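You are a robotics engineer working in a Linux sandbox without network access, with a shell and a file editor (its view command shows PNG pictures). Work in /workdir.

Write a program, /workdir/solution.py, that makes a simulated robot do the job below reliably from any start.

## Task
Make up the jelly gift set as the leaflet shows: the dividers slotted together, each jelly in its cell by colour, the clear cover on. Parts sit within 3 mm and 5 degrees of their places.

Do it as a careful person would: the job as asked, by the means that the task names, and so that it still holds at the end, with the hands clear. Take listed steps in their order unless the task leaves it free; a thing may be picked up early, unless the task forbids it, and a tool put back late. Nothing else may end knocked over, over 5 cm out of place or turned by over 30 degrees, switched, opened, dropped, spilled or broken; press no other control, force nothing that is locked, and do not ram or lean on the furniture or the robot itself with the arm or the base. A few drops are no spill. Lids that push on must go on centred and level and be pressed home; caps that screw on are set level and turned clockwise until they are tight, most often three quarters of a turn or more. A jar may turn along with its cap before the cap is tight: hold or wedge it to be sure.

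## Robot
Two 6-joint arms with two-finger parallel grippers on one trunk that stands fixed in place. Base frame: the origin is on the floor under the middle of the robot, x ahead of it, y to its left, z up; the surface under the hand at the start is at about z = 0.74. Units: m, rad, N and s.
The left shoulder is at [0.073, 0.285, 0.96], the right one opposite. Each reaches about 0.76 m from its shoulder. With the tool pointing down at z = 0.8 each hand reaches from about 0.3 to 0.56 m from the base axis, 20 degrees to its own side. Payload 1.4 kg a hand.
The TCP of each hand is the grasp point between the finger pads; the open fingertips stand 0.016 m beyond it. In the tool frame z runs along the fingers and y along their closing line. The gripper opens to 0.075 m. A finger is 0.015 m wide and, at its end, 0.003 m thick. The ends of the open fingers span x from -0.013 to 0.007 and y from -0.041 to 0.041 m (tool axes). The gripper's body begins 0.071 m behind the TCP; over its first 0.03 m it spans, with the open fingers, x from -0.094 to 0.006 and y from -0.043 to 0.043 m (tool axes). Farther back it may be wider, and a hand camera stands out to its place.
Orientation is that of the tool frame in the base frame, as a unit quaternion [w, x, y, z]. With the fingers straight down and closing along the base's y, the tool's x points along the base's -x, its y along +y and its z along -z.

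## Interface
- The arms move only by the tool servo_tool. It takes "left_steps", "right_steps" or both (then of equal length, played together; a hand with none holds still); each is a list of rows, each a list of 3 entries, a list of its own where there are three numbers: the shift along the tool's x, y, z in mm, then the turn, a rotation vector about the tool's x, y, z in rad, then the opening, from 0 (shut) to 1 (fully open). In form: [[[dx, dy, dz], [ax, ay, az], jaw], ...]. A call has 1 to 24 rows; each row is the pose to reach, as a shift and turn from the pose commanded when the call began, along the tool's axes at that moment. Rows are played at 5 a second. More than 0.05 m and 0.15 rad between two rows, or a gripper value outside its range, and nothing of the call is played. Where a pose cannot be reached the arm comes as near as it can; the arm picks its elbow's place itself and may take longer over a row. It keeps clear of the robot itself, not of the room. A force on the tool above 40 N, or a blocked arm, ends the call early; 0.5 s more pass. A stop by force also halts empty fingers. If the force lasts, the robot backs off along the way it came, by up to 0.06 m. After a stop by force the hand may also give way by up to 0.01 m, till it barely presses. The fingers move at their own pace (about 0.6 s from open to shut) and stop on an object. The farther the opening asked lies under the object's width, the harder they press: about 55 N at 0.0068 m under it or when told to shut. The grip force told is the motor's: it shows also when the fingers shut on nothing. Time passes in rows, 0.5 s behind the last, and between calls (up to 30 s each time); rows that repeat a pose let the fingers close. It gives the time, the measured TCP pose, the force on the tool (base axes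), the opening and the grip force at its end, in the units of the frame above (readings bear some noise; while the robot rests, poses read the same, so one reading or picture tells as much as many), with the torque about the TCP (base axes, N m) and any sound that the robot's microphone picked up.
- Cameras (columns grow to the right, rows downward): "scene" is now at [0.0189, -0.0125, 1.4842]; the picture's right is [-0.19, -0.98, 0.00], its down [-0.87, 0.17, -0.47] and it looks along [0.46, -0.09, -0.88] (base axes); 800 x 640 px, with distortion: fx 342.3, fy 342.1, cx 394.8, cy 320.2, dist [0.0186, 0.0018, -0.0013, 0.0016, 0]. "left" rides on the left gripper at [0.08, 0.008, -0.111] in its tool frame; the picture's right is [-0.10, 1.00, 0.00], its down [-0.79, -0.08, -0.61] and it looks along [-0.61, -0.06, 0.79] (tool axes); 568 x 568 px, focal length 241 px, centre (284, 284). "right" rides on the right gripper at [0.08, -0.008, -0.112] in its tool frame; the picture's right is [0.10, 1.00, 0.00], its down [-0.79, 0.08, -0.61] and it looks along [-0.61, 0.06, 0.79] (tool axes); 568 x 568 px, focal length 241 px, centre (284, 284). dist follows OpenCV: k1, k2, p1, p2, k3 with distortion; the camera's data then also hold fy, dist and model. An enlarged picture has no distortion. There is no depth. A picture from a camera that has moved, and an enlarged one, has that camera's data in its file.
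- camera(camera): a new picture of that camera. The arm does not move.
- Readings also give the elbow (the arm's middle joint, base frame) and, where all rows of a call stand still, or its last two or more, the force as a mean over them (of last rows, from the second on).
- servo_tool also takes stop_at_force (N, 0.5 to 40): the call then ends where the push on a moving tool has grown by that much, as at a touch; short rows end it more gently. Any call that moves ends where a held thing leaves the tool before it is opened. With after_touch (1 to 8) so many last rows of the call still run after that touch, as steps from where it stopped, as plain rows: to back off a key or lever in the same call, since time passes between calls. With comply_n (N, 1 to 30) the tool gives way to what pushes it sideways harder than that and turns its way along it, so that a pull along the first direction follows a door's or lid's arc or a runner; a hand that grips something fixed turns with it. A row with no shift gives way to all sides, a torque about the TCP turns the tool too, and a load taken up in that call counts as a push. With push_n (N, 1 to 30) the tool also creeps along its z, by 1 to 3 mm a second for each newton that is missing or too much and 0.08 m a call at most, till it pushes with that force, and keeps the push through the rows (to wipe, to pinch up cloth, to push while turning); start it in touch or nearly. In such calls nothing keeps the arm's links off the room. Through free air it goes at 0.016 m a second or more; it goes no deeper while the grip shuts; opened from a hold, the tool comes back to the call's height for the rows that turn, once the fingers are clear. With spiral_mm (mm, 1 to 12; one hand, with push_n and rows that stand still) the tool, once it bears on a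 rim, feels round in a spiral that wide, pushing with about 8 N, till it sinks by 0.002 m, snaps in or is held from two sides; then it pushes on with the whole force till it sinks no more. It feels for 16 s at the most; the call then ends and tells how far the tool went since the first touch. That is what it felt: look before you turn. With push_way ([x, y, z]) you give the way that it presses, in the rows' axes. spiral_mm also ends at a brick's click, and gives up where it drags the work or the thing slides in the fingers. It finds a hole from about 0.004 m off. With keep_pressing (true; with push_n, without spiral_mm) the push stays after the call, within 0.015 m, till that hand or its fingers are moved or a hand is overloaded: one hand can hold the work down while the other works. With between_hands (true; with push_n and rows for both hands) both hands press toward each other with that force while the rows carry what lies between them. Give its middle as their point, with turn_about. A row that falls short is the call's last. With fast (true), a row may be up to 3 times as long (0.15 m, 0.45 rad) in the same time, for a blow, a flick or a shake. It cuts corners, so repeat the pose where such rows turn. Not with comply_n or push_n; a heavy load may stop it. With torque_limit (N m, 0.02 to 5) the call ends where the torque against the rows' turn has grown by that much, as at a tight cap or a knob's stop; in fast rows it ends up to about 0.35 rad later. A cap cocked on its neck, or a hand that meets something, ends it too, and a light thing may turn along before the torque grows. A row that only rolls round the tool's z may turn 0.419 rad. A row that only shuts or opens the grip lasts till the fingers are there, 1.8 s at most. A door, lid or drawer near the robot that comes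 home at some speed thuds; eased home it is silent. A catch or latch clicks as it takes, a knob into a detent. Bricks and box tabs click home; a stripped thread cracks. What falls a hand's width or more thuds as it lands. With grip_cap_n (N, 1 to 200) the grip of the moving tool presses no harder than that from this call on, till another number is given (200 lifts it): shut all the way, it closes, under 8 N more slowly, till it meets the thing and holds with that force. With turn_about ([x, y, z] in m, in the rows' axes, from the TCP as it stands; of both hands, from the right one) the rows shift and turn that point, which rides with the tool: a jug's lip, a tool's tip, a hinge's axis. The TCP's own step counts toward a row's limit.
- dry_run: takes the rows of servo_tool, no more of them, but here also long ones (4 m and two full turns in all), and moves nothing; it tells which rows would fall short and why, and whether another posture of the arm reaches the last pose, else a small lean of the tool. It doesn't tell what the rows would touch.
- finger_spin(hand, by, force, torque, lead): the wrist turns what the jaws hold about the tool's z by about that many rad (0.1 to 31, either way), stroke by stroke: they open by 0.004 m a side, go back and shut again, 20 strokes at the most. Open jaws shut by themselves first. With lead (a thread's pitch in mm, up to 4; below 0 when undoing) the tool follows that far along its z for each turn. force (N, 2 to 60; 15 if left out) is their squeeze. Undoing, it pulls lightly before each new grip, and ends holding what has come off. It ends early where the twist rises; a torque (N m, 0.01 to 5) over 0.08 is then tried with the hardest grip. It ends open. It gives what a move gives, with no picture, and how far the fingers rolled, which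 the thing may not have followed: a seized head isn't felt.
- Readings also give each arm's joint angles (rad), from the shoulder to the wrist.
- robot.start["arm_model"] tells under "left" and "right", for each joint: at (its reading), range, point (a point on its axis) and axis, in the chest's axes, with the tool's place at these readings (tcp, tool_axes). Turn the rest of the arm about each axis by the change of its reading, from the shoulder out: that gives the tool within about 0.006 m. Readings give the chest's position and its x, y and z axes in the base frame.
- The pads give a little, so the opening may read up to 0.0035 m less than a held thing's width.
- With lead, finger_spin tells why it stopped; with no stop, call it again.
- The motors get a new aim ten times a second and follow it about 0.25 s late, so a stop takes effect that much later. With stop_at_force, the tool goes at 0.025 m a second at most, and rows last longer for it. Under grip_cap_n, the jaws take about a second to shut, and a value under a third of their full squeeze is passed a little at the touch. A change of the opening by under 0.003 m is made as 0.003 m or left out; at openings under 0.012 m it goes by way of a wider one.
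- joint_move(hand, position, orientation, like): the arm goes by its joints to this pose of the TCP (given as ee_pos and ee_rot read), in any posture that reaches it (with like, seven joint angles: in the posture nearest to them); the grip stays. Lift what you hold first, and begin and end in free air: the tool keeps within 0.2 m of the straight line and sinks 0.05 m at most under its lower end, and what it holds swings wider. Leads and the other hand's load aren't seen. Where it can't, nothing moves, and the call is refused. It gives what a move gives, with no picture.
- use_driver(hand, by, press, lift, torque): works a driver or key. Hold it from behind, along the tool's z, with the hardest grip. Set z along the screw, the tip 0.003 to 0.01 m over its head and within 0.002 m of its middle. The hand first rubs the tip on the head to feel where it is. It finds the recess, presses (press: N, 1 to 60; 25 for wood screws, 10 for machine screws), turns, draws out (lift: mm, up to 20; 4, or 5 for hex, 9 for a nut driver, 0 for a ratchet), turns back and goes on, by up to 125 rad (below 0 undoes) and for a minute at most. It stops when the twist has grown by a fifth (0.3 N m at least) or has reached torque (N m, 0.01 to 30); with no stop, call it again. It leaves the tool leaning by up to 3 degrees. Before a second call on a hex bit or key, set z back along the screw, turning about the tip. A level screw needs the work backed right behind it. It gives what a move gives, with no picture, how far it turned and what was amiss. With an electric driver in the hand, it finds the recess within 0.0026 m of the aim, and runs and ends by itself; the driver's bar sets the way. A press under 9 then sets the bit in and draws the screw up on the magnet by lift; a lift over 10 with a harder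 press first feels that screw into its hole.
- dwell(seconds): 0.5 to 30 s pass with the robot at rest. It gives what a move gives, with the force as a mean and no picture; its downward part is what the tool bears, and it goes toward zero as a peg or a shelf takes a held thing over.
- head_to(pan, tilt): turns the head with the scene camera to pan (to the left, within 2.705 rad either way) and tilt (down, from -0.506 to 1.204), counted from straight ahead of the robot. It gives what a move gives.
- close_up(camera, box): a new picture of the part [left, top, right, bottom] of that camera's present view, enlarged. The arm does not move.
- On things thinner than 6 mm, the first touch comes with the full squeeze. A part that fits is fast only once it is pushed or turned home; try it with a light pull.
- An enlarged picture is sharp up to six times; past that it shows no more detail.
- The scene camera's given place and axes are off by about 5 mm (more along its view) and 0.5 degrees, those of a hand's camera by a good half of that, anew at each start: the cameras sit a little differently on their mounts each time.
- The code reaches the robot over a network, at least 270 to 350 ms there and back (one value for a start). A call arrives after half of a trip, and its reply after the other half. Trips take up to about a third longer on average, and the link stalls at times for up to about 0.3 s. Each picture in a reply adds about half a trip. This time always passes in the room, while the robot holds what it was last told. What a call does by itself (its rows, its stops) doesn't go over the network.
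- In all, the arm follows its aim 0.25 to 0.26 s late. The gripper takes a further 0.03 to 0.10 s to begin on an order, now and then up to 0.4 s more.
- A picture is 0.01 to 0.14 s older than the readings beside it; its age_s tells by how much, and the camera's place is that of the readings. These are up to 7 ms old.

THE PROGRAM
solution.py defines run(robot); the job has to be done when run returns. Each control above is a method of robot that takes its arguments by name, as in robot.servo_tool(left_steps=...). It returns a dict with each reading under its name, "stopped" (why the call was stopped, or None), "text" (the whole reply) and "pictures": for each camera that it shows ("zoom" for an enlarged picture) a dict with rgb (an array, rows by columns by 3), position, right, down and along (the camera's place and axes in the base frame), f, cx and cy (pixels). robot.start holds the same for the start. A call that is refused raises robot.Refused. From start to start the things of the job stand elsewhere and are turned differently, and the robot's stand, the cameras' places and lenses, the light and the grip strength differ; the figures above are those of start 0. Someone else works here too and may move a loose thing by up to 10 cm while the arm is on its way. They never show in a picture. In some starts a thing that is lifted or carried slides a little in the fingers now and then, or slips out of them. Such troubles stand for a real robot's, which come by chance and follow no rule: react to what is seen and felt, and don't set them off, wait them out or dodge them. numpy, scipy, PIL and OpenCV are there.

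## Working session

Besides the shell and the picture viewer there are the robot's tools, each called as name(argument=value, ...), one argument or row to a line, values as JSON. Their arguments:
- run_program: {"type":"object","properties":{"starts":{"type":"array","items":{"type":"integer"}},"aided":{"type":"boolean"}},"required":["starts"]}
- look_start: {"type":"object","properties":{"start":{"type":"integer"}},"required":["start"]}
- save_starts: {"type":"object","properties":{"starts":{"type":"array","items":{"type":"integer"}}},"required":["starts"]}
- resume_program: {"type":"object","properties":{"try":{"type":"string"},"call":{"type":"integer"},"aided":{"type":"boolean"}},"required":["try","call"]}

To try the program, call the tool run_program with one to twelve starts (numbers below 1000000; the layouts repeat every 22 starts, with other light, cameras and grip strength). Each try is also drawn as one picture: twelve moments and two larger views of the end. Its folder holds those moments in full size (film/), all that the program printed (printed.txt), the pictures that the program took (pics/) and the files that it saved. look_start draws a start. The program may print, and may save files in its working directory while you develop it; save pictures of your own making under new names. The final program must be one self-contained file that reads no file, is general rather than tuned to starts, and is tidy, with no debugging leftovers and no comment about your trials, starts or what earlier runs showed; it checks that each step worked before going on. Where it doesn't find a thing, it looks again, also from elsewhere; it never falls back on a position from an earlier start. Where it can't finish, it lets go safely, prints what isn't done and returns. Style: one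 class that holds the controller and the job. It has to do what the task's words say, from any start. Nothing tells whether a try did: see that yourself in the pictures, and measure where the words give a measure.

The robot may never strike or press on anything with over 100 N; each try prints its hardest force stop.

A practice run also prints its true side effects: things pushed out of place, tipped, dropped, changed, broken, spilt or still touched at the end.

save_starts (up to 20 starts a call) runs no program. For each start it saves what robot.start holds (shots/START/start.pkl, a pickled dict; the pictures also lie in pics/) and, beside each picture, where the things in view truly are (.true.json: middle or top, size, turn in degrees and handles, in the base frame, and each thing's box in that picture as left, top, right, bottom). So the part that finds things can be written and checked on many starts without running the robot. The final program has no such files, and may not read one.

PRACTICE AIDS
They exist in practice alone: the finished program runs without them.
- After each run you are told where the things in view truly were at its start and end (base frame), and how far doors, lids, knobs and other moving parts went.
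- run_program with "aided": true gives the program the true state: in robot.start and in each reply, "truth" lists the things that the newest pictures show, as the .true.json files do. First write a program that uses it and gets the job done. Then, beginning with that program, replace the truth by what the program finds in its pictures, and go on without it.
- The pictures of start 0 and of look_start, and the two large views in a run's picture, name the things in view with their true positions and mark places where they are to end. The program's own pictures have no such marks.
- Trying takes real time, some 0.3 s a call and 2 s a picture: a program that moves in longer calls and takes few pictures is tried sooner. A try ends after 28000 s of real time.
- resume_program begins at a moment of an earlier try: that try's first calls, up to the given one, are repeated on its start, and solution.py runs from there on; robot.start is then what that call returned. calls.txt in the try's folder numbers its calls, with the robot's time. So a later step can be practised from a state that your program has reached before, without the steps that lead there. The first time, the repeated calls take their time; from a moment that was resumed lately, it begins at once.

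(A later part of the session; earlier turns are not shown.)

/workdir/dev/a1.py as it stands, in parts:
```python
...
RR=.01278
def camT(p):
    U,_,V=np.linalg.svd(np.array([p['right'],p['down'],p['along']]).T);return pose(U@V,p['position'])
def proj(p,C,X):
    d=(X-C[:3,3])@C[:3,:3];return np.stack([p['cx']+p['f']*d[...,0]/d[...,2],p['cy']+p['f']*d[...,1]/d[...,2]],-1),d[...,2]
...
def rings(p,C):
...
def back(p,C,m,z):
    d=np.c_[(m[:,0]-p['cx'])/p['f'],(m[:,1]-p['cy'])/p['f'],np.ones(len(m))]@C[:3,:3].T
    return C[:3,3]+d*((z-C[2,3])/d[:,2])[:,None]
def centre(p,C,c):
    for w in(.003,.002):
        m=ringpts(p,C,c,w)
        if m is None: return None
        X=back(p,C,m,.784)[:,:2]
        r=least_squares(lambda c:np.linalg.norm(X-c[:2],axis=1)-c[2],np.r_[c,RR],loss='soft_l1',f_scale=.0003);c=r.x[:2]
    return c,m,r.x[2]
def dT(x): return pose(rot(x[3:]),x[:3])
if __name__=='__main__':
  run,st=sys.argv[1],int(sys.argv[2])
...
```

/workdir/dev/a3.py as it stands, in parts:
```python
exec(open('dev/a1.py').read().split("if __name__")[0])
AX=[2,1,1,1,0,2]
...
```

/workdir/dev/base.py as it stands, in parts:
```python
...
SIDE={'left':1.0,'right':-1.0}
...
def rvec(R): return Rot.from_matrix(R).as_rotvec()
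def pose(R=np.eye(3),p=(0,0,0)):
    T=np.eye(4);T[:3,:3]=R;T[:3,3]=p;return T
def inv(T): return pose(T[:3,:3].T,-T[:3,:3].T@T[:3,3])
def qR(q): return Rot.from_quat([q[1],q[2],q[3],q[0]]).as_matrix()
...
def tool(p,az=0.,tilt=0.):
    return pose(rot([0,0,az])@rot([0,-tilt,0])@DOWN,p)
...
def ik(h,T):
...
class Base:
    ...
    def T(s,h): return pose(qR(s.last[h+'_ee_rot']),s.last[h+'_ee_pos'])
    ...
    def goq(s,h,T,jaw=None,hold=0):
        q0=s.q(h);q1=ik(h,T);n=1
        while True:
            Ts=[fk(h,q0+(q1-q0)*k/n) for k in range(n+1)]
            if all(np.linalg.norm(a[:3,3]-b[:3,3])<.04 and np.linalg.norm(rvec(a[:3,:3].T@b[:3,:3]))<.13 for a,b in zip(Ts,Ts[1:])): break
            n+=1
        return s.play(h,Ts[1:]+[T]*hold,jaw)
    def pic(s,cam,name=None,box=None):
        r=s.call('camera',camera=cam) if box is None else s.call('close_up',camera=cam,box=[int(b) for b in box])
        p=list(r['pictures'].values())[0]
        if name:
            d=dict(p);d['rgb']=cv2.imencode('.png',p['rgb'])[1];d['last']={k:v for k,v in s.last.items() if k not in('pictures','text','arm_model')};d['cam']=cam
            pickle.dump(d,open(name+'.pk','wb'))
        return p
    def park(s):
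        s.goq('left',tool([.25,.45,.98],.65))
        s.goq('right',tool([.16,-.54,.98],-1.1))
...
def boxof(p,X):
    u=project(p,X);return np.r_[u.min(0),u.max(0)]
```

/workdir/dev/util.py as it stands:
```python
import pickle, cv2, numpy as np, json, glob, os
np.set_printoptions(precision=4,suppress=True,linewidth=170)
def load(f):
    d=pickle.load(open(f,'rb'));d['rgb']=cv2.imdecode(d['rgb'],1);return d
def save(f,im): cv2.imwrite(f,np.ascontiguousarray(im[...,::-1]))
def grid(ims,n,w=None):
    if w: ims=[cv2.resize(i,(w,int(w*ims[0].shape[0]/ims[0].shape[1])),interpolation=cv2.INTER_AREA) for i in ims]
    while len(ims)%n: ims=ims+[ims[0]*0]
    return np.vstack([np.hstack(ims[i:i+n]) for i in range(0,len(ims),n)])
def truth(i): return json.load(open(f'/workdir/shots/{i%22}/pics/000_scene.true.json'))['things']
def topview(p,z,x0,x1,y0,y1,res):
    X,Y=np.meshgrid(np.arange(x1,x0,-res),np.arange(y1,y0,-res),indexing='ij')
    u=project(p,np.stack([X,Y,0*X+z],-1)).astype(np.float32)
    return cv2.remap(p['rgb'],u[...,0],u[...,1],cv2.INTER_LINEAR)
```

View /workdir/v/a.png

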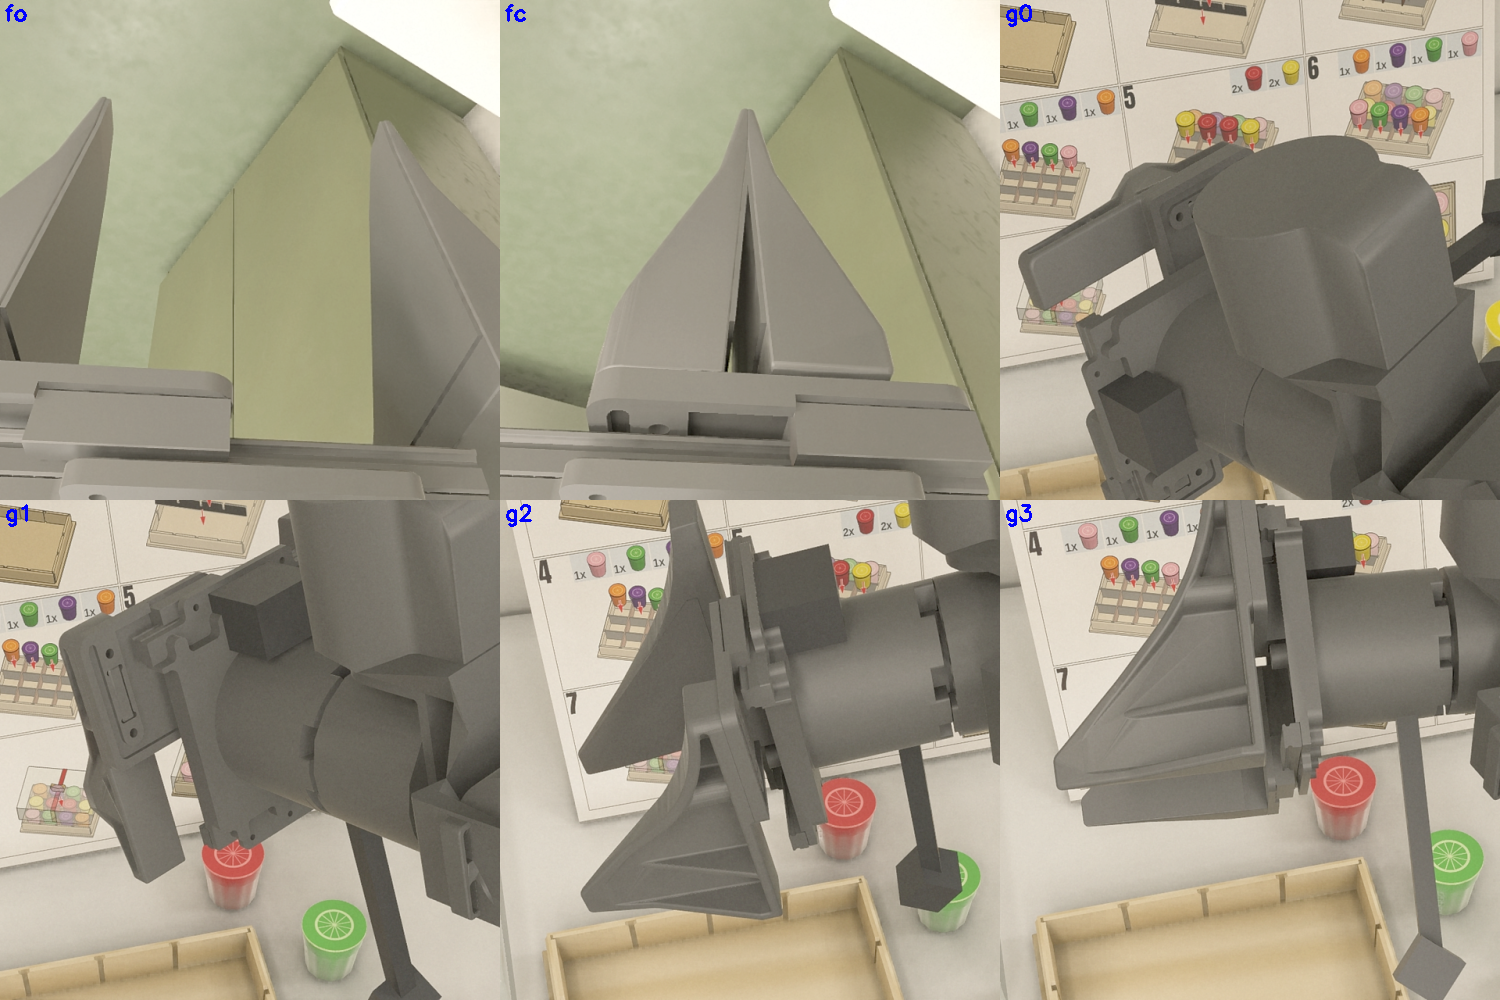

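View /workdir/v/b.png

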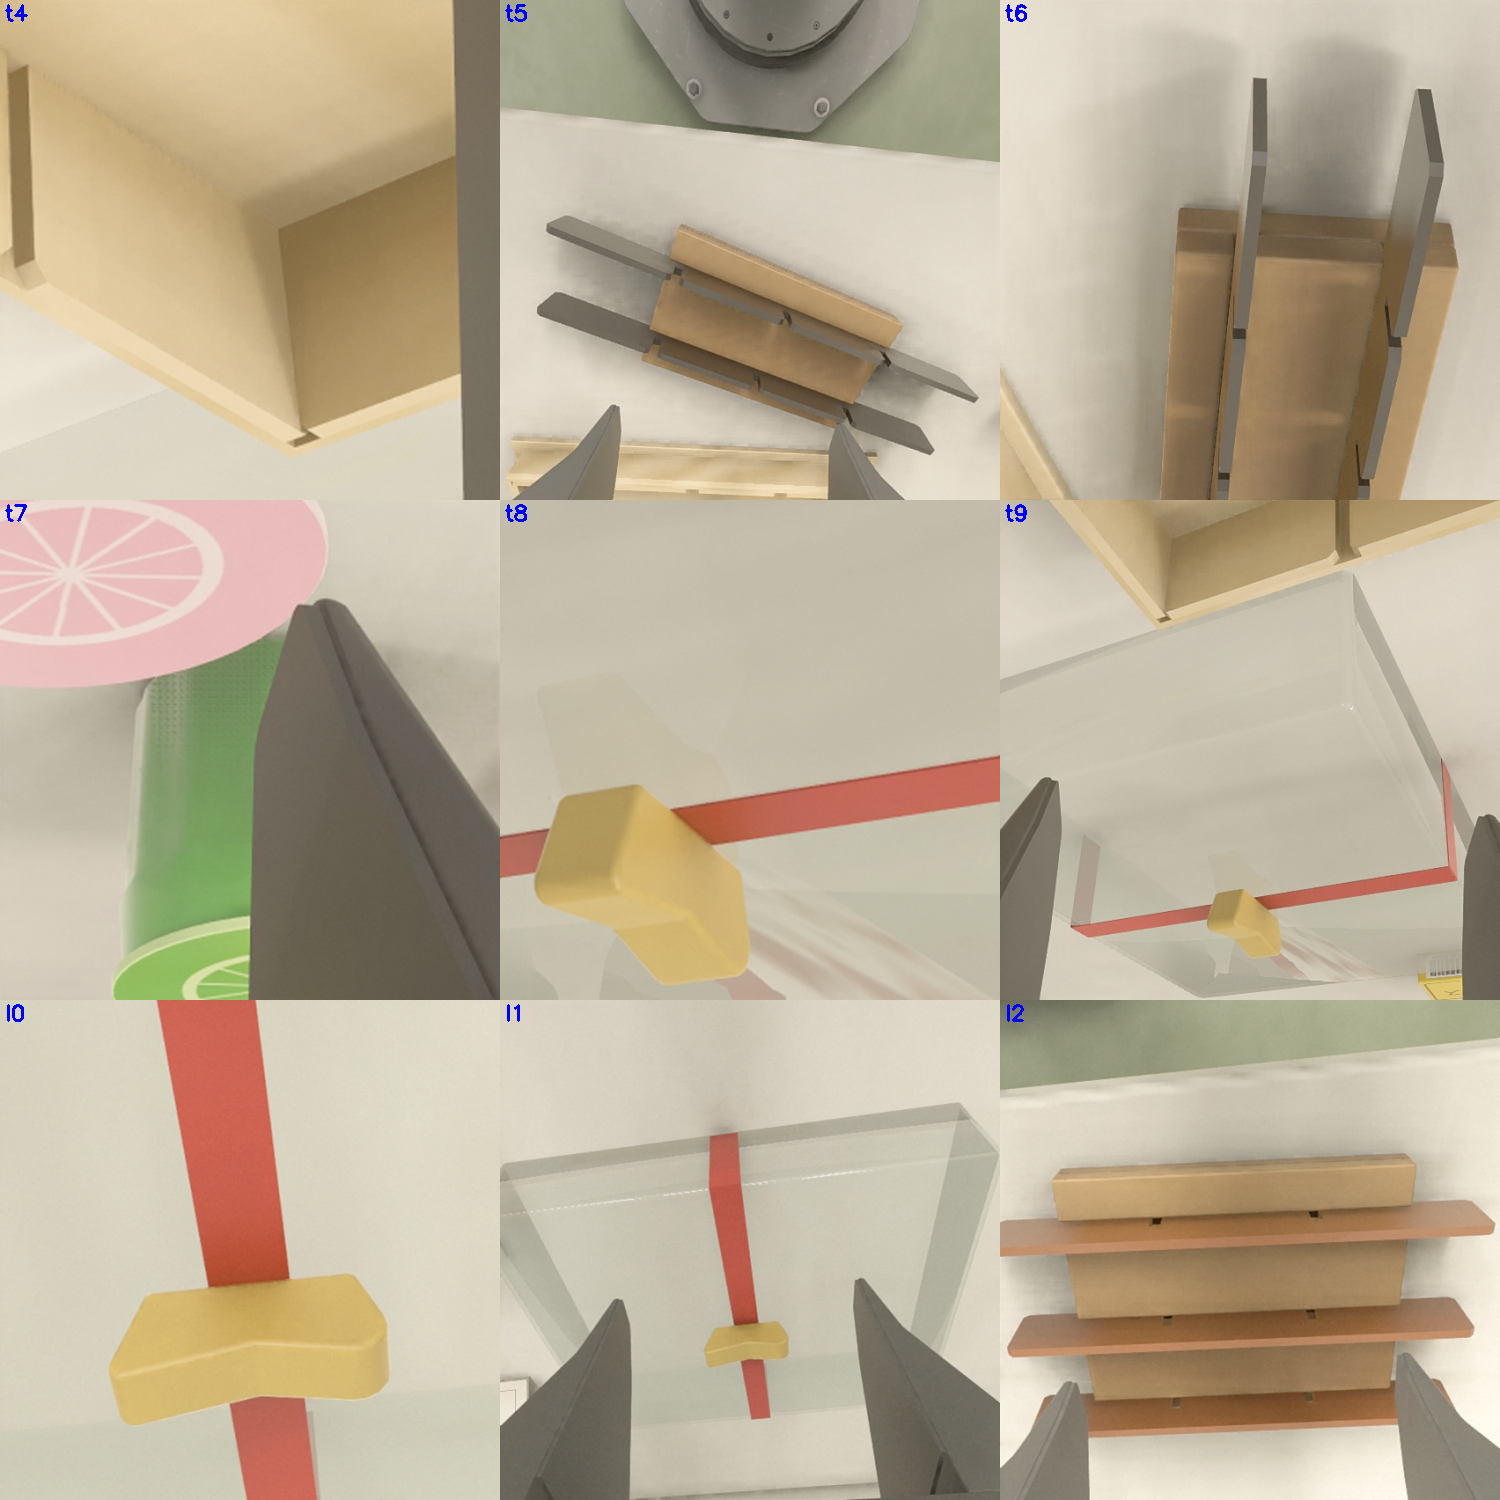

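```bash
cd /workdir; cat > dev/a4.py <<'EOF'
exec(open('dev/a1.py').read().split("if __name__")[0])
def rect(p,C,F,ax,val,u0,u1,v0,v1,res,step=.01,gam=.6):
    # plane of frame F with coordinate ax=val; the two other axes run right, down
    o=[i for i in range(3) if i!=ax]
    U,V=np.meshgrid(np.arange(u0,u1,res),np.arange(v0,v1,res))
    X=np.zeros(U.shape+(3,));X[...,ax]=val;X[...,o[0]]=U;X[...,o[1]]=V
    u,d=proj(p,C,X@F[:3,:3].T+F[:3,3]);u=u.astype(np.float32)
    im=cv2.remap(p['rgb'],u[...,0],u[...,1],cv2.INTER_CUBIC);im=(255*(im/255.)**gam).astype('uint8')
    for k in range(int(np.ceil(u0/step)),int(u1/step)+1):
        c=int(round((k*step-u0)/res));im[::3,c:c+1]=(0,0,255);cv2.putText(im,'%d'%round(k*step*1e3),(c+2,12),0,.4,(255,0,0))
    for k in range(int(np.ceil(v0/step)),int(v1/step)+1):
        c=int(round((k*step-v0)/res));im[c:c+1,::3]=(0,0,255);cv2.putText(im,'%d'%round(k*step*1e3),(0,c-2),0,.4,(255,0,0))
    return im
def TT(p,h): return pose(qR(p['last'][h+'_ee_rot']),p['last'][h+'_ee_pos'])
if __name__=='__main__':
    d='runs/006_start0/';ims=[]
    p=load(d+'g2.pk');F=TT(p,'right');print(inv(F)@np.r_[p['position'],1])
    s=np.sign((inv(F)@np.r_[p['position'],1])[1])
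    ims.append(rect(p,camT(p),F,1,-s*.0375,-.1,.02,-.09,.03,.0002))
    p=load(d+'g3.pk');F=TT(p,'right');print(inv(F)@np.r_[p['position'],1])
    ims.append(rect(p,camT(p),F,1,s*.0375,-.1,.02,-.09,.03,.0002))
    p=load(d+'fo.pk');F=TT(p,'right')
    ims.append(rect(p,camT(p),F,1,.0375,-.1,.02,-.09,.03,.0002))
    save('v/a.png',np.hstack(ims))
EOF
python3 dev/a4.py
```

```text
[-0.3885  0.3815 -0.1081  1.    ]
[ 0.1014  0.5449 -0.038   1.    ]
```

View /workdir/v/a.png

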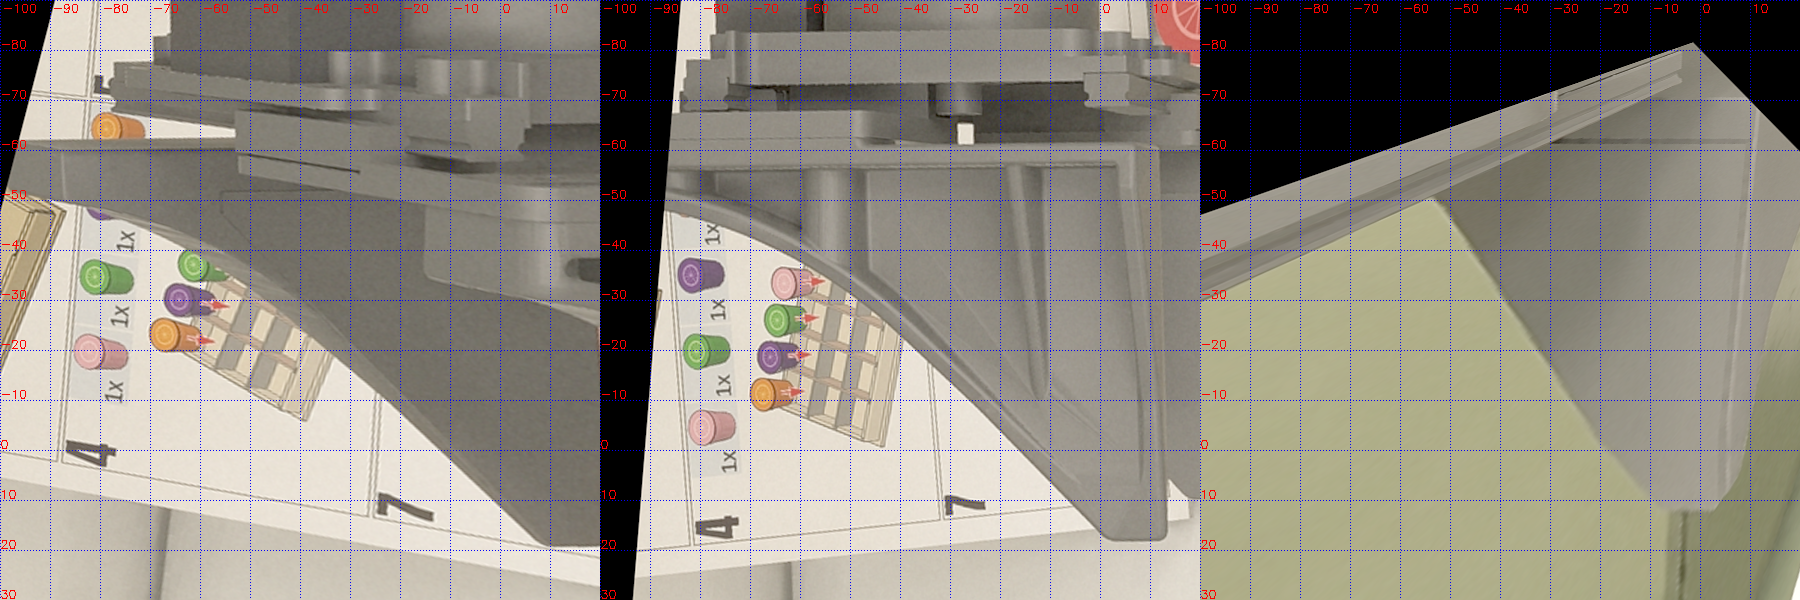

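```bash
cd /workdir; cat > dev/a5.py <<'EOF'
exec(open('dev/a1.py').read().split("if __name__")[0])
for st in range(24):
    s=pickle.load(open(f'shots/{st}/start.pkl','rb'));p=s['pictures']['right'];p['cam']='right';p['g']=p['rgb'].astype(np.float32).mean(2);C0=C=camT(p)
    J=np.array([t['centre'][:2] for t in truth(st) if 'jelly' in t['name']])
    for it in range(3):
        L=[centre(p,C,c) for c in rings(p,C)];L=[l for l in L if l is not None]
        if len(L)<2: break
        D=np.linalg.norm(np.array([l[0] for l in L])[:,None]-J[None],axis=2);k=D.argmin(1);ok=D.min(1)<(.04 if it==0 else .008)
        L=[(l[1],j) for l,j,o in zip(L,k,ok) if o]
        if len(L)<2: break
        def res(x):
            Cx=C0@dT(x);return np.r_[np.concatenate([(np.linalg.norm(back(p,Cx,m,.784)[:,:2]-J[j],axis=1)-RR)/.0005 for m,j in L]),x[:3]/.02,x[3:]/.1]
        r=least_squares(res,np.zeros(6),loss='soft_l1');C=C0@dT(r.x)
    T0=pose(qR(s['right_ee_rot']),s['right_ee_pos']);T=C@inv(C0)@T0
    print(st,len(L),((T-T0)[:3,3]*1e3).round(1),np.degrees(rvec(T[:3,:3]@T0[:3,:3].T)).round(1))
EOF
python3 dev/a5.py
```

```text
0 9 [-3.9 -0.1 -3.1] [ 0.2  0.9 -1.1]
1 6 [-3.   2.   3.7] [-0.2  0.2 -1.2]
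2 8 [ 0.  -0.5  3.4] [-0.   0.6  1.5]
3 8 [-2.6  0.2  1.3] [-0.4  1.5 -0.5]
4 8 [-2.  -5.7  2.6] [-2.6  3.6  0.5]
5 7 [-0.9  1.6  0.3] [ 1.6  1.7 -2.1]
6 8 [ 2.   2.4 -2.3] [ 0.9  2.2 -0.9]
7 7 [-0.6  0.7  3. ] [1.  2.  2.3]
8 3 [ 2.9  8.1 -2. ] [1.7 0.4 4.5]
9 7 [-3.6  0.9  1.8] [-0.6 -1.2  0.3]
10 9 [1.5 1.3 1.2] [ 0.1 -0.1  1.8]
11 9 [-2.5  0.9  1. ] [ 2.2  0.7 -1.6]
12 7 [-1.6 -4.   3.8] [-0.6  1.7  2.1]
13 6 [-0.6  2.5 -3.2] [ 0.2 -1.  -3. ]
14 10 [-3.5  1.2  1.7] [ 0.6  0.  -2. ]
15 7 [ 5.4 15.8 -1. ] [2.2 3.2 2.6]
16 6 [-2.5 -0.7  1.1] [ 0.1 -2.1  0.1]
17 5 [-0.4  3.9 -5.1] [ 0.1 -1.1 -1.8]
18 5 [ 3.4 16.4  1.1] [ 2.6  2.8 -3.3]
19 10 [-4.   0.8  1.6] [-0.1 -2.4 -4.2]
20 3 [-0.3  7.2  6.5] [ 2.3  1.4 -2.9]
21 8 [1.6 3.1 0.3] [0.8 0.  1.6]
22 8 [ 3.3 -1.  -0.8] [ 0.   0.8 -1.1]
23 7 [-2.  -1.8  7.4] [-0.1  0.3 -1.4]
```

```bash
cd /workdir; cat > dev/e4.py <<'EOF'
def ball(c,r): return np.array(c)+r*np.vstack([np.eye(3),-np.eye(3)])
def run(robot):
    b=Base(robot);tr=robot.start['truth']
    tr=tr['things'] if isinstance(tr,dict) else tr
    b.park()
    p=b.pic('scene','s')
    b.pic('scene','l',boxof(p,[[x,y,.76] for x in(.22,.80) for y in(-.15,.45)]))
    b.pic('scene','r',boxof(p,[[x,y,.76] for x in(.22,.82) for y in(-.64,-.05)]))
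    t=np.array(tr[0]['centre']);lo=(np.array(tr[1]['centre'])+tr[2]['centre'])/2;sh=np.array(tr[4]['centre'])
    b.pic('scene','tray',boxof(p,ball(t,.14)));b.pic('scene','long',boxof(p,ball(lo,.13)));b.pic('scene','short',boxof(p,ball(sh,.11)))
    b.pic('scene','cover',boxof(p,ball([t[0]+.07,.23,.77],.2)))
    def look(h,name,c,daz,z,back,zoom=None):
        a=np.arctan2(c[1]-.3*SIDE[h],c[0]-.06)+daz
        for bk in np.arange(back,.25,.02):
          for tilt in (0,.15,.3):
            T=tool([c[0]-bk*np.cos(a-daz),c[1]-bk*np.sin(a-daz),z],a,tilt)
            if ik(h,T) is not None:
                b.goq(h,T);b.pic(h,name);
                if zoom: b.pic(h,name+'z',zoom)
                return
    F=[195,235,375,345]
    b.pic('left','fl',F);b.pic('right','fr',F)
    look('right','R0',[.45,-.35],0,.95,0,F)
    look('right','R1',t,0,.92,0.02,[110,0,460,350])
    look('right','R2',t,.9,.86,0.,[110,0,460,350])
    look('right','R3',lo,.7,.86,0.,[110,0,460,350])
    b.goq('right',tool([.4,-.3,.97],0,0));b.goq('right',tool([.16,-.54,.98],-1.1))
    look('left','L0',[t[0]+.07,.23],0,.92,0,[110,0,460,350])
    look('left','L1',sh,-1.2,.86,0,[110,0,460,350])
    look('left','L2',t,-.5,.88,0,F)
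    b.save()
EOF
cat dev/base.py dev/e4.py > solution.py
```

```text
(no output)
```

run_program(
  starts=[0,1,2,3,4,5,6,7,8,9,10],
  aided=true,
)

```text
start 0: the program ran to its end; ended at 41 s after 34 calls; force stops 0; side effects: none; picture: runs/007_start0/film.png
truly, at the start (base frame, m): wooden gift tray middle [0.501, -0.044, 0.757], turned -88.0 degrees; long divider middle [0.313, -0.007, 0.762], turned -106.0 degrees; long divider middle [0.348, -0.017, 0.762], turned -106.0 degrees; short divider middle [0.287, 0.224, 0.762], turned -93.0 degrees; short divider middle [0.323, 0.223, 0.762], turned -93.0 degrees; short divider middle [0.359, 0.221, 0.762], turned -93.0 degrees; orange jelly middle [0.293, -0.324, 0.762], turned -162.0 degrees; purple jelly middle [0.354, -0.224, 0.762], turned -70.0 degrees; green jelly middle [0.572, -0.208, 0.762], turned -87.0 degrees; pink jelly middle [0.337, -0.397, 0.762], turned -96.0 degrees; yellow jelly middle [0.642, -0.363, 0.762], turned -149.0 degrees; red jelly middle [0.65, -0.15, 0.762], turned -72.0 degrees; red jelly middle [0.454, -0.479, 0.762], turned -89.0 degrees; yellow jelly middle [0.482, -0.409, 0.762], turned -88.0 degrees; pink jelly middle [0.468, -0.26, 0.762], turned -85.0 degrees; green jelly middle [0.355, -0.467, 0.762], turned 99.0 degrees
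truly, at the end (base frame, m): wooden gift tray middle [0.501, -0.044, 0.757], turned -88.0 degrees; long divider middle [0.313, -0.007, 0.762], turned -106.0 degrees; long divider middle [0.348, -0.017, 0.762], turned -106.0 degrees; short divider middle [0.287, 0.224, 0.762], turned -93.0 degrees; short divider middle [0.323, 0.223, 0.762], turned -93.0 degrees; short divider middle [0.359, 0.221, 0.762], turned -93.0 degrees; orange jelly middle [0.293, -0.324, 0.762], turned -162.0 degrees; purple jelly middle [0.354, -0.224, 0.762], turned -70.0 degrees; green jelly middle [0.572, -0.208, 0.762], turned -87.0 degrees; pink jelly middle [0.337, -0.397, 0.762], turned -96.0 degrees; yellow jelly middle [0.642, -0.363, 0.762], turned -149.0 degrees; red jelly middle [0.65, -0.15, 0.762], turned -72.0 degrees; red jelly middle [0.454, -0.479, 0.762], turned -89.0 degrees; yellow jelly middle [0.482, -0.409, 0.762], turned -88.0 degrees; pink jelly middle [0.468, -0.26, 0.762], turned -85.0 degrees; green jelly middle [0.355, -0.467, 0.762], turned 99.0 degrees

start 1: the program ran to its end; ended at 42 s after 34 calls; force stops 0; side effects: none; picture: runs/007_start1/film.png
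truly, at the start (base frame, m): wooden gift tray middle [0.585, -0.025, 0.757], turned -86.0 degrees; long divider middle [0.362, -0.061, 0.762], turned -103.0 degrees; long divider middle [0.397, -0.069, 0.762], turned -103.0 degrees; short divider middle [0.346, 0.237, 0.762], turned -87.0 degrees; short divider middle [0.382, 0.239, 0.762], turned -87.0 degrees; short divider middle [0.417, 0.241, 0.762], turned -87.0 degrees; orange jelly middle [0.343, -0.314, 0.762], turned -106.0 degrees; purple jelly middle [0.401, -0.242, 0.762], turned -95.0 degrees; green jelly middle [0.605, -0.208, 0.762], turned -40.0 degrees; pink jelly middle [0.403, -0.393, 0.762], turned -84.0 degrees; yellow jelly middle [0.724, -0.37, 0.762], turned 83.0 degrees; red jelly middle [0.564, -0.304, 0.762], turned 120.0 degrees; red jelly middle [0.486, -0.468, 0.762], turned -80.0 degrees; yellow jelly middle [0.566, -0.395, 0.762], turned -102.0 degrees; pink jelly middle [0.467, -0.249, 0.762], turned -84.0 degrees; green jelly middle [0.411, -0.485, 0.762], turned -7.0 degrees
truly, at the end (base frame, m): wooden gift tray middle [0.585, -0.025, 0.757], turned -86.0 degrees; long divider middle [0.362, -0.061, 0.762], turned -103.0 degrees; long divider middle [0.397, -0.069, 0.762], turned -103.0 degrees; short divider middle [0.346, 0.237, 0.762], turned -87.0 degrees; short divider middle [0.382, 0.239, 0.762], turned -87.0 degrees; short divider middle [0.417, 0.241, 0.762], turned -87.0 degrees; orange jelly middle [0.343, -0.314, 0.762], turned -106.0 degrees; purple jelly middle [0.401, -0.242, 0.762], turned -95.0 degrees; green jelly middle [0.605, -0.208, 0.762], turned -40.0 degrees; pink jelly middle [0.403, -0.393, 0.762], turned -84.0 degrees; yellow jelly middle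 [0.724, -0.37, 0.762], turned 83.0 degrees; red jelly middle [0.564, -0.304, 0.762], turned 120.0 degrees; red jelly middle [0.486, -0.468, 0.762], turned -80.0 degrees; yellow jelly middle [0.566, -0.395, 0.762], turned -102.0 degrees; pink jelly middle [0.467, -0.249, 0.762], turned -84.0 degrees; green jelly middle [0.411, -0.485, 0.762], turned -7.0 degrees

start 2: the program ran to its end; ended at 44 s after 34 calls; force stops 0; side effects: none; picture: runs/007_start2/film.png
truly, at the start (base frame, m): wooden gift tray middle [0.542, -0.038, 0.757], turned -88.0 degrees; long divider middle [0.331, -0.014, 0.762], turned -93.0 degrees; long divider middle [0.367, -0.016, 0.762], turned -93.0 degrees; short divider middle [0.299, 0.263, 0.762], turned -102.0 degrees; short divider middle [0.334, 0.256, 0.762], turned -102.0 degrees; short divider middle [0.369, 0.249, 0.762], turned -102.0 degrees; orange jelly middle [0.287, -0.198, 0.762], turned -94.0 degrees; purple jelly middle [0.365, -0.225, 0.762], turned -69.0 degrees; green jelly middle [0.628, -0.215, 0.762], turned -60.0 degrees; pink jelly middle [0.379, -0.314, 0.762], turned -104.0 degrees; yellow jelly middle [0.628, -0.384, 0.762], turned 144.0 degrees; red jelly middle [0.632, -0.299, 0.762], turned -49.0 degrees; red jelly middle [0.452, -0.496, 0.762], turned 16.0 degrees; yellow jelly middle [0.53, -0.357, 0.762], turned 11.0 degrees; pink jelly middle [0.488, -0.208, 0.762], turned -63.0 degrees; green jelly middle [0.351, -0.474, 0.762], turned -67.0 degrees
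truly, at the end (base frame, m): wooden gift tray middle [0.542, -0.038, 0.757], turned -88.0 degrees; long divider middle [0.331, -0.014, 0.762], turned -93.0 degrees; long divider middle [0.367, -0.016, 0.762], turned -93.0 degrees; short divider middle [0.299, 0.263, 0.762], turned -102.0 degrees; short divider middle [0.334, 0.256, 0.762], turned -102.0 degrees; short divider middle [0.369, 0.249, 0.762], turned -102.0 degrees; orange jelly middle [0.287, -0.198, 0.762], turned -94.0 degrees; purple jelly middle [0.365, -0.225, 0.762], turned -69.0 degrees; green jelly middle [0.628, -0.215, 0.762], turned -60.0 degrees; pink jelly middle [0.379, -0.314, 0.762], turned -104.0 degrees; yellow jelly middle [0.628, -0.384, 0.762], turned 144.0 degrees; red jelly middle [0.632, -0.299, 0.762], turned -49.0 degrees; red jelly middle [0.452, -0.496, 0.762], turned 16.0 degrees; yellow jelly middle [0.53, -0.357, 0.762], turned 11.0 degrees; pink jelly middle [0.488, -0.208, 0.762], turned -63.0 degrees; green jelly middle [0.351, -0.474, 0.762], turned -67.0 degrees

start 3: the program ran to its end; ended at 46 s after 34 calls; force stops 0; side effects: none; picture: runs/007_start3/film.png
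truly, at the start (base frame, m): wooden gift tray middle [0.537, 0.004, 0.757], turned -90.0 degrees; long divider middle [0.371, -0.047, 0.762], turned -86.0 degrees; long divider middle [0.407, -0.045, 0.762], turned -86.0 degrees; short divider middle [0.356, 0.231, 0.762], turned -95.0 degrees; short divider middle [0.392, 0.228, 0.762], turned -95.0 degrees; short divider middle [0.428, 0.224, 0.762], turned -95.0 degrees; orange jelly middle [0.37, -0.27, 0.762], turned -56.0 degrees; purple jelly middle [0.41, -0.195, 0.762], turned -90.0 degrees; green jelly middle [0.588, -0.182, 0.762], turned 4.0 degrees; pink jelly middle [0.401, -0.351, 0.762], turned 117.0 degrees; yellow jelly middle [0.559, -0.387, 0.762], turned -93.0 degrees; red jelly middle [0.652, -0.255, 0.762], turned -44.0 degrees; red jelly middle [0.474, -0.459, 0.762], turned 174.0 degrees; yellow jelly middle [0.479, -0.341, 0.762], turned -113.0 degrees; pink jelly middle [0.498, -0.183, 0.762], turned -8.0 degrees; green jelly middle [0.382, -0.44, 0.762], turned -65.0 degrees
truly, at the end (base frame, m): wooden gift tray middle [0.537, 0.004, 0.757], turned -90.0 degrees; long divider middle [0.371, -0.047, 0.762], turned -86.0 degrees; long divider middle [0.407, -0.045, 0.762], turned -86.0 degrees; short divider middle [0.356, 0.231, 0.762], turned -95.0 degrees; short divider middle [0.392, 0.228, 0.762], turned -95.0 degrees; short divider middle [0.428, 0.224, 0.762], turned -95.0 degrees; orange jelly middle [0.37, -0.27, 0.762], turned -56.0 degrees; purple jelly middle [0.41, -0.195, 0.762], turned -90.0 degrees; green jelly middle [0.588, -0.182, 0.762], turned 4.0 degrees; pink jelly middle [0.401, -0.351, 0.762], turned 117.0 degrees; yellow jelly middle [0.559, -0.387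, 0.762], turned -93.0 degrees; red jelly middle [0.652, -0.255, 0.762], turned -44.0 degrees; red jelly middle [0.474, -0.459, 0.762], turned 174.0 degrees; yellow jelly middle [0.479, -0.341, 0.762], turned -113.0 degrees; pink jelly middle [0.498, -0.183, 0.762], turned -8.0 degrees; green jelly middle [0.382, -0.44, 0.762], turned -65.0 degrees

start 4: the program ran to its end; ended at 42 s after 34 calls; force stops 0; side effects: none; picture: runs/007_start4/film.png
truly, at the start (base frame, m): wooden gift tray middle [0.555, -0.066, 0.757], turned -94.0 degrees; long divider middle [0.375, -0.059, 0.762], turned -90.0 degrees; long divider middle [0.411, -0.059, 0.762], turned -90.0 degrees; short divider middle [0.351, 0.293, 0.762], turned -109.0 degrees; short divider middle [0.385, 0.281, 0.762], turned -109.0 degrees; short divider middle [0.419, 0.269, 0.762], turned -109.0 degrees; orange jelly middle [0.406, -0.318, 0.762], turned 105.0 degrees; purple jelly middle [0.4, -0.234, 0.762], turned -106.0 degrees; green jelly middle [0.572, -0.242, 0.762], turned -92.0 degrees; pink jelly middle [0.377, -0.402, 0.762], turned 108.0 degrees; yellow jelly middle [0.562, -0.492, 0.762], turned 145.0 degrees; red jelly middle [0.626, -0.36, 0.762], turned 99.0 degrees; red jelly middle [0.478, -0.504, 0.762], turned 49.0 degrees; yellow jelly middle [0.486, -0.411, 0.762], turned -92.0 degrees; pink jelly middle [0.482, -0.24, 0.762], turned -32.0 degrees; green jelly middle [0.394, -0.512, 0.762], turned 101.0 degrees
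truly, at the end (base frame, m): wooden gift tray middle [0.555, -0.066, 0.757], turned -94.0 degrees; long divider middle [0.375, -0.059, 0.762], turned -90.0 degrees; long divider middle [0.411, -0.059, 0.762], turned -90.0 degrees; short divider middle [0.351, 0.293, 0.762], turned -109.0 degrees; short divider middle [0.385, 0.281, 0.762], turned -109.0 degrees; short divider middle [0.419, 0.269, 0.762], turned -109.0 degrees; orange jelly middle [0.406, -0.318, 0.762], turned 105.0 degrees; purple jelly middle [0.4, -0.234, 0.762], turned -106.0 degrees; green jelly middle [0.572, -0.242, 0.762], turned -92.0 degrees; pink jelly middle [0.377, -0.402, 0.762], turned 108.0 degrees; yellow jelly middle [0.562, -0.492, 0.762], turned 145.0 degrees; red jelly middle [0.626, -0.36, 0.762], turned 99.0 degrees; red jelly middle [0.478, -0.504, 0.762], turned 49.0 degrees; yellow jelly middle [0.486, -0.411, 0.762], turned -92.0 degrees; pink jelly middle [0.482, -0.24, 0.762], turned -32.0 degrees; green jelly middle [0.394, -0.512, 0.762], turned 101.0 degrees

start 5: the program ran to its end; ended at 41 s after 34 calls; force stops 0; side effects: none; picture: runs/007_start5/film.png
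truly, at the start (base frame, m): wooden gift tray middle [0.535, -0.097, 0.757], turned -175.0 degrees; long divider middle [0.288, -0.128, 0.762], turned -92.0 degrees; long divider middle [0.324, -0.129, 0.762], turned -92.0 degrees; short divider middle [0.306, 0.128, 0.762], turned -109.0 degrees; short divider middle [0.34, 0.116, 0.762], turned -109.0 degrees; short divider middle [0.374, 0.105, 0.762], turned -109.0 degrees; orange jelly middle [0.401, -0.365, 0.762], turned -89.0 degrees; purple jelly middle [0.368, -0.298, 0.762], turned -108.0 degrees; green jelly middle [0.601, -0.256, 0.762], turned -166.0 degrees; pink jelly middle [0.298, -0.375, 0.762], turned -103.0 degrees; yellow jelly middle [0.668, -0.459, 0.762], turned -51.0 degrees; red jelly middle [0.57, -0.431, 0.762], turned -71.0 degrees; red jelly middle [0.33, -0.451, 0.762], turned -81.0 degrees; yellow jelly middle [0.455, -0.453, 0.762], turned -79.0 degrees; pink jelly middle [0.477, -0.258, 0.762], turned -93.0 degrees; green jelly middle [0.351, -0.542, 0.762], turned -118.0 degrees
truly, at the end (base frame, m): wooden gift tray middle [0.535, -0.097, 0.757], turned -175.0 degrees; long divider middle [0.288, -0.128, 0.762], turned -92.0 degrees; long divider middle [0.324, -0.129, 0.762], turned -92.0 degrees; short divider middle [0.306, 0.128, 0.762], turned -109.0 degrees; short divider middle [0.34, 0.116, 0.762], turned -109.0 degrees; short divider middle [0.374, 0.105, 0.762], turned -109.0 degrees; orange jelly middle [0.401, -0.365, 0.762], turned -89.0 degrees; purple jelly middle [0.368, -0.298, 0.762], turned -108.0 degrees; green jelly middle [0.601, -0.256, 0.762], turned -166.0 degrees; pink jelly middle [0.298, -0.375, 0.762], turned -103.0 degrees; yellow jelly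 middle [0.668, -0.459, 0.762], turned -51.0 degrees; red jelly middle [0.57, -0.431, 0.762], turned -71.0 degrees; red jelly middle [0.33, -0.451, 0.762], turned -81.0 degrees; yellow jelly middle [0.455, -0.453, 0.762], turned -79.0 degrees; pink jelly middle [0.477, -0.258, 0.762], turned -93.0 degrees; green jelly middle [0.351, -0.542, 0.762], turned -118.0 degrees

start 6: the program ran to its end; ended at 45 s after 34 calls; force stops 0; side effects: none; picture: runs/007_start6/film.png
truly, at the start (base frame, m): wooden gift tray middle [0.541, -0.028, 0.757], turned 169.0 degrees; long divider middle [0.29, -0.037, 0.762], turned -79.0 degrees; long divider middle [0.325, -0.03, 0.762], turned -79.0 degrees; short divider middle [0.299, 0.234, 0.762], turned -94.0 degrees; short divider middle [0.335, 0.231, 0.762], turned -94.0 degrees; short divider middle [0.37, 0.228, 0.762], turned -94.0 degrees; orange jelly middle [0.296, -0.31, 0.762], turned -92.0 degrees; purple jelly middle [0.339, -0.193, 0.762], turned -47.0 degrees; green jelly middle [0.645, -0.26, 0.762], turned -88.0 degrees; pink jelly middle [0.299, -0.412, 0.762], turned -106.0 degrees; yellow jelly middle [0.554, -0.437, 0.762], turned -127.0 degrees; red jelly middle [0.524, -0.198, 0.762], turned 87.0 degrees; red jelly middle [0.448, -0.471, 0.762], turned -52.0 degrees; yellow jelly middle [0.372, -0.373, 0.762], turned -63.0 degrees; pink jelly middle [0.519, -0.313, 0.762], turned -157.0 degrees; green jelly middle [0.33, -0.492, 0.762], turned -90.0 degrees
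truly, at the end (base frame, m): wooden gift tray middle [0.541, -0.028, 0.757], turned 169.0 degrees; long divider middle [0.29, -0.037, 0.762], turned -79.0 degrees; long divider middle [0.325, -0.03, 0.762], turned -79.0 degrees; short divider middle [0.299, 0.234, 0.762], turned -94.0 degrees; short divider middle [0.335, 0.231, 0.762], turned -94.0 degrees; short divider middle [0.37, 0.228, 0.762], turned -94.0 degrees; orange jelly middle [0.296, -0.31, 0.762], turned -92.0 degrees; purple jelly middle [0.339, -0.193, 0.762], turned -47.0 degrees; green jelly middle [0.645, -0.26, 0.762], turned -88.0 degrees; pink jelly middle [0.299, -0.412, 0.762], turned -106.0 degrees; yellow jelly middle [0.554, -0.437, 0.762], turned -127.0 degrees; red jelly middle [0.524, -0.198, 0.762], turned 87.0 degrees; red jelly middle [0.448, -0.471, 0.762], turned -52.0 degrees; yellow jelly middle [0.372, -0.373, 0.762], turned -63.0 degrees; pink jelly middle [0.519, -0.313, 0.762], turned -157.0 degrees; green jelly middle [0.33, -0.492, 0.762], turned -90.0 degrees

start 7: the program ran to its end; ended at 45 s after 34 calls; force stops 0; side effects: none; picture: runs/007_start7/film.png
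truly, at the start (base frame, m): wooden gift tray middle [0.518, -0.04, 0.757], turned -95.0 degrees; long divider middle [0.338, -0.04, 0.762], turned -80.0 degrees; long divider middle [0.373, -0.034, 0.762], turned -80.0 degrees; short divider middle [0.291, 0.232, 0.762], turned -88.0 degrees; short divider middle [0.327, 0.233, 0.762], turned -88.0 degrees; short divider middle [0.363, 0.235, 0.762], turned -88.0 degrees; orange jelly middle [0.298, -0.288, 0.762], turned -112.0 degrees; purple jelly middle [0.339, -0.195, 0.762], turned -100.0 degrees; green jelly middle [0.576, -0.248, 0.762], turned -35.0 degrees; pink jelly middle [0.302, -0.393, 0.762], turned -59.0 degrees; yellow jelly middle [0.511, -0.421, 0.762], turned -67.0 degrees; red jelly middle [0.59, -0.389, 0.762], turned 89.0 degrees; red jelly middle [0.436, -0.502, 0.762], turned -79.0 degrees; yellow jelly middle [0.435, -0.412, 0.762], turned -84.0 degrees; pink jelly middle [0.469, -0.233, 0.762], turned 149.0 degrees; green jelly middle [0.348, -0.464, 0.762], turned -80.0 degrees
truly, at the end (base frame, m): wooden gift tray middle [0.518, -0.04, 0.757], turned -95.0 degrees; long divider middle [0.338, -0.04, 0.762], turned -80.0 degrees; long divider middle [0.373, -0.034, 0.762], turned -80.0 degrees; short divider middle [0.291, 0.232, 0.762], turned -88.0 degrees; short divider middle [0.327, 0.233, 0.762], turned -88.0 degrees; short divider middle [0.363, 0.235, 0.762], turned -88.0 degrees; orange jelly middle [0.298, -0.288, 0.762], turned -112.0 degrees; purple jelly middle [0.339, -0.195, 0.762], turned -100.0 degrees; green jelly middle [0.576, -0.248, 0.762], turned -35.0 degrees; pink jelly middle [0.302, -0.393, 0.762], turned -59.0 degrees; yellow jelly middle [0.511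, -0.421, 0.762], turned -67.0 degrees; red jelly middle [0.59, -0.389, 0.762], turned 89.0 degrees; red jelly middle [0.436, -0.502, 0.762], turned -79.0 degrees; yellow jelly middle [0.435, -0.412, 0.762], turned -84.0 degrees; pink jelly middle [0.469, -0.233, 0.762], turned 149.0 degrees; green jelly middle [0.348, -0.464, 0.762], turned -80.0 degrees

start 8: the program ran to its end; ended at 43 s after 34 calls; force stops 0; side effects: none; picture: runs/007_start8/film.png
truly, at the start (base frame, m): wooden gift tray middle [0.509, -0.125, 0.757], turned -3.0 degrees; long divider middle [0.295, -0.104, 0.762], turned -100.0 degrees; long divider middle [0.331, -0.11, 0.762], turned -100.0 degrees; short divider middle [0.291, 0.151, 0.762], turned -94.0 degrees; short divider middle [0.327, 0.148, 0.762], turned -94.0 degrees; short divider middle [0.363, 0.146, 0.762], turned -94.0 degrees; orange jelly middle [0.315, -0.365, 0.762], turned -31.0 degrees; purple jelly middle [0.334, -0.262, 0.762], turned -106.0 degrees; green jelly middle [0.5, -0.275, 0.762], turned -168.0 degrees; pink jelly middle [0.355, -0.482, 0.762], turned -64.0 degrees; yellow jelly middle [0.525, -0.472, 0.762], turned 130.0 degrees; red jelly middle [0.601, -0.325, 0.762], turned -61.0 degrees; red jelly middle [0.454, -0.519, 0.762], turned -179.0 degrees; yellow jelly middle [0.514, -0.387, 0.762], turned -82.0 degrees; pink jelly middle [0.406, -0.282, 0.762], turned -164.0 degrees; green jelly middle [0.332, -0.554, 0.762], turned 82.0 degrees
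truly, at the end (base frame, m): wooden gift tray middle [0.509, -0.125, 0.757], turned -3.0 degrees; long divider middle [0.295, -0.104, 0.762], turned -100.0 degrees; long divider middle [0.331, -0.11, 0.762], turned -100.0 degrees; short divider middle [0.291, 0.151, 0.762], turned -94.0 degrees; short divider middle [0.327, 0.148, 0.762], turned -94.0 degrees; short divider middle [0.363, 0.146, 0.762], turned -94.0 degrees; orange jelly middle [0.315, -0.365, 0.762], turned -31.0 degrees; purple jelly middle [0.334, -0.262, 0.762], turned -106.0 degrees; green jelly middle [0.5, -0.275, 0.762], turned -168.0 degrees; pink jelly middle [0.355, -0.482, 0.762], turned -64.0 degrees; yellow jelly middle [0.525, -0.472, 0.762], turned 130.0 degrees; red jelly middle [0.601, -0.325, 0.762], turned -61.0 degrees; red jelly middle [0.454, -0.519, 0.762], turned -179.0 degrees; yellow jelly middle [0.514, -0.387, 0.762], turned -82.0 degrees; pink jelly middle [0.406, -0.282, 0.762], turned -164.0 degrees; green jelly middle [0.332, -0.554, 0.762], turned 82.0 degrees

start 9: the program ran to its end; ended at 42 s after 34 calls; force stops 0; side effects: none; picture: runs/007_start9/film.png
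truly, at the start (base frame, m): wooden gift tray middle [0.565, -0.095, 0.757], turned -82.0 degrees; long divider middle [0.376, -0.012, 0.762], turned -79.0 degrees; long divider middle [0.411, -0.006, 0.762], turned -79.0 degrees; short divider middle [0.361, 0.219, 0.762], turned -73.0 degrees; short divider middle [0.395, 0.229, 0.762], turned -73.0 degrees; short divider middle [0.429, 0.24, 0.762], turned -73.0 degrees; orange jelly middle [0.423, -0.383, 0.762], turned -96.0 degrees; purple jelly middle [0.401, -0.23, 0.762], turned -94.0 degrees; green jelly middle [0.642, -0.327, 0.762], turned -6.0 degrees; pink jelly middle [0.341, -0.416, 0.762], turned -76.0 degrees; yellow jelly middle [0.704, -0.508, 0.762], turned -125.0 degrees; red jelly middle [0.633, -0.412, 0.762], turned 88.0 degrees; red jelly middle [0.488, -0.533, 0.762], turned 22.0 degrees; yellow jelly middle [0.628, -0.477, 0.762], turned -93.0 degrees; pink jelly middle [0.476, -0.29, 0.762], turned -76.0 degrees; green jelly middle [0.4, -0.499, 0.762], turned -110.0 degrees
truly, at the end (base frame, m): wooden gift tray middle [0.565, -0.095, 0.757], turned -82.0 degrees; long divider middle [0.376, -0.012, 0.762], turned -79.0 degrees; long divider middle [0.411, -0.006, 0.762], turned -79.0 degrees; short divider middle [0.361, 0.219, 0.762], turned -73.0 degrees; short divider middle [0.395, 0.229, 0.762], turned -73.0 degrees; short divider middle [0.429, 0.24, 0.762], turned -73.0 degrees; orange jelly middle [0.423, -0.383, 0.762], turned -96.0 degrees; purple jelly middle [0.401, -0.23, 0.762], turned -94.0 degrees; green jelly middle [0.642, -0.327, 0.762], turned -6.0 degrees; pink jelly middle [0.341, -0.416, 0.762], turned -76.0 degrees; yellow jelly middle [0.704, -0.508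, 0.762], turned -125.0 degrees; red jelly middle [0.633, -0.412, 0.762], turned 88.0 degrees; red jelly middle [0.488, -0.533, 0.762], turned 22.0 degrees; yellow jelly middle [0.628, -0.477, 0.762], turned -93.0 degrees; pink jelly middle [0.476, -0.29, 0.762], turned -76.0 degrees; green jelly middle [0.4, -0.499, 0.762], turned -110.0 degrees

start 10: the program ran to its end; ended at 44 s after 34 calls; force stops 0; side effects: none; picture: runs/007_start10/film.png
truly, at the start (base frame, m): wooden gift tray middle [0.509, -0.066, 0.757], turned -90.0 degrees; long divider middle [0.3, -0.058, 0.762], turned -88.0 degrees; long divider middle [0.336, -0.057, 0.762], turned -88.0 degrees; short divider middle [0.315, 0.152, 0.762], turned -90.0 degrees; short divider middle [0.351, 0.152, 0.762], turned -90.0 degrees; short divider middle [0.387, 0.153, 0.762], turned -90.0 degrees; orange jelly middle [0.309, -0.308, 0.762], turned -87.0 degrees; purple jelly middle [0.336, -0.209, 0.762], turned -84.0 degrees; green jelly middle [0.517, -0.228, 0.762], turned 177.0 degrees; pink jelly middle [0.346, -0.411, 0.762], turned -156.0 degrees; yellow jelly middle [0.668, -0.374, 0.762], turned 65.0 degrees; red jelly middle [0.65, -0.299, 0.762], turned 24.0 degrees; red jelly middle [0.377, -0.301, 0.762], turned -2.0 degrees; yellow jelly middle [0.542, -0.387, 0.762], turned -89.0 degrees; pink jelly middle [0.441, -0.237, 0.762], turned -85.0 degrees; green jelly middle [0.426, -0.466, 0.762], turned -110.0 degrees
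truly, at the end (base frame, m): wooden gift tray middle [0.509, -0.066, 0.757], turned -90.0 degrees; long divider middle [0.3, -0.058, 0.762], turned -88.0 degrees; long divider middle [0.336, -0.057, 0.762], turned -88.0 degrees; short divider middle [0.315, 0.152, 0.762], turned -90.0 degrees; short divider middle [0.351, 0.152, 0.762], turned -90.0 degrees; short divider middle [0.387, 0.153, 0.762], turned -90.0 degrees; orange jelly middle [0.309, -0.308, 0.762], turned -87.0 degrees; purple jelly middle [0.336, -0.209, 0.762], turned -84.0 degrees; green jelly middle [0.517, -0.228, 0.762], turned 177.0 degrees; pink jelly middle [0.346, -0.411, 0.762], turned -156.0 degrees; yellow jelly middle [0.668, -0.374, 0.762], turned 65.0 degrees; red jelly middle [0.65, -0.299, 0.762], turned 24.0 degrees; red jelly middle [0.377, -0.301, 0.762], turned -2.0 degrees; yellow jelly middle [0.542, -0.387, 0.762], turned -89.0 degrees; pink jelly middle [0.441, -0.237, 0.762], turned -85.0 degrees; green jelly middle [0.426, -0.466, 0.762], turned -110.0 degrees
```

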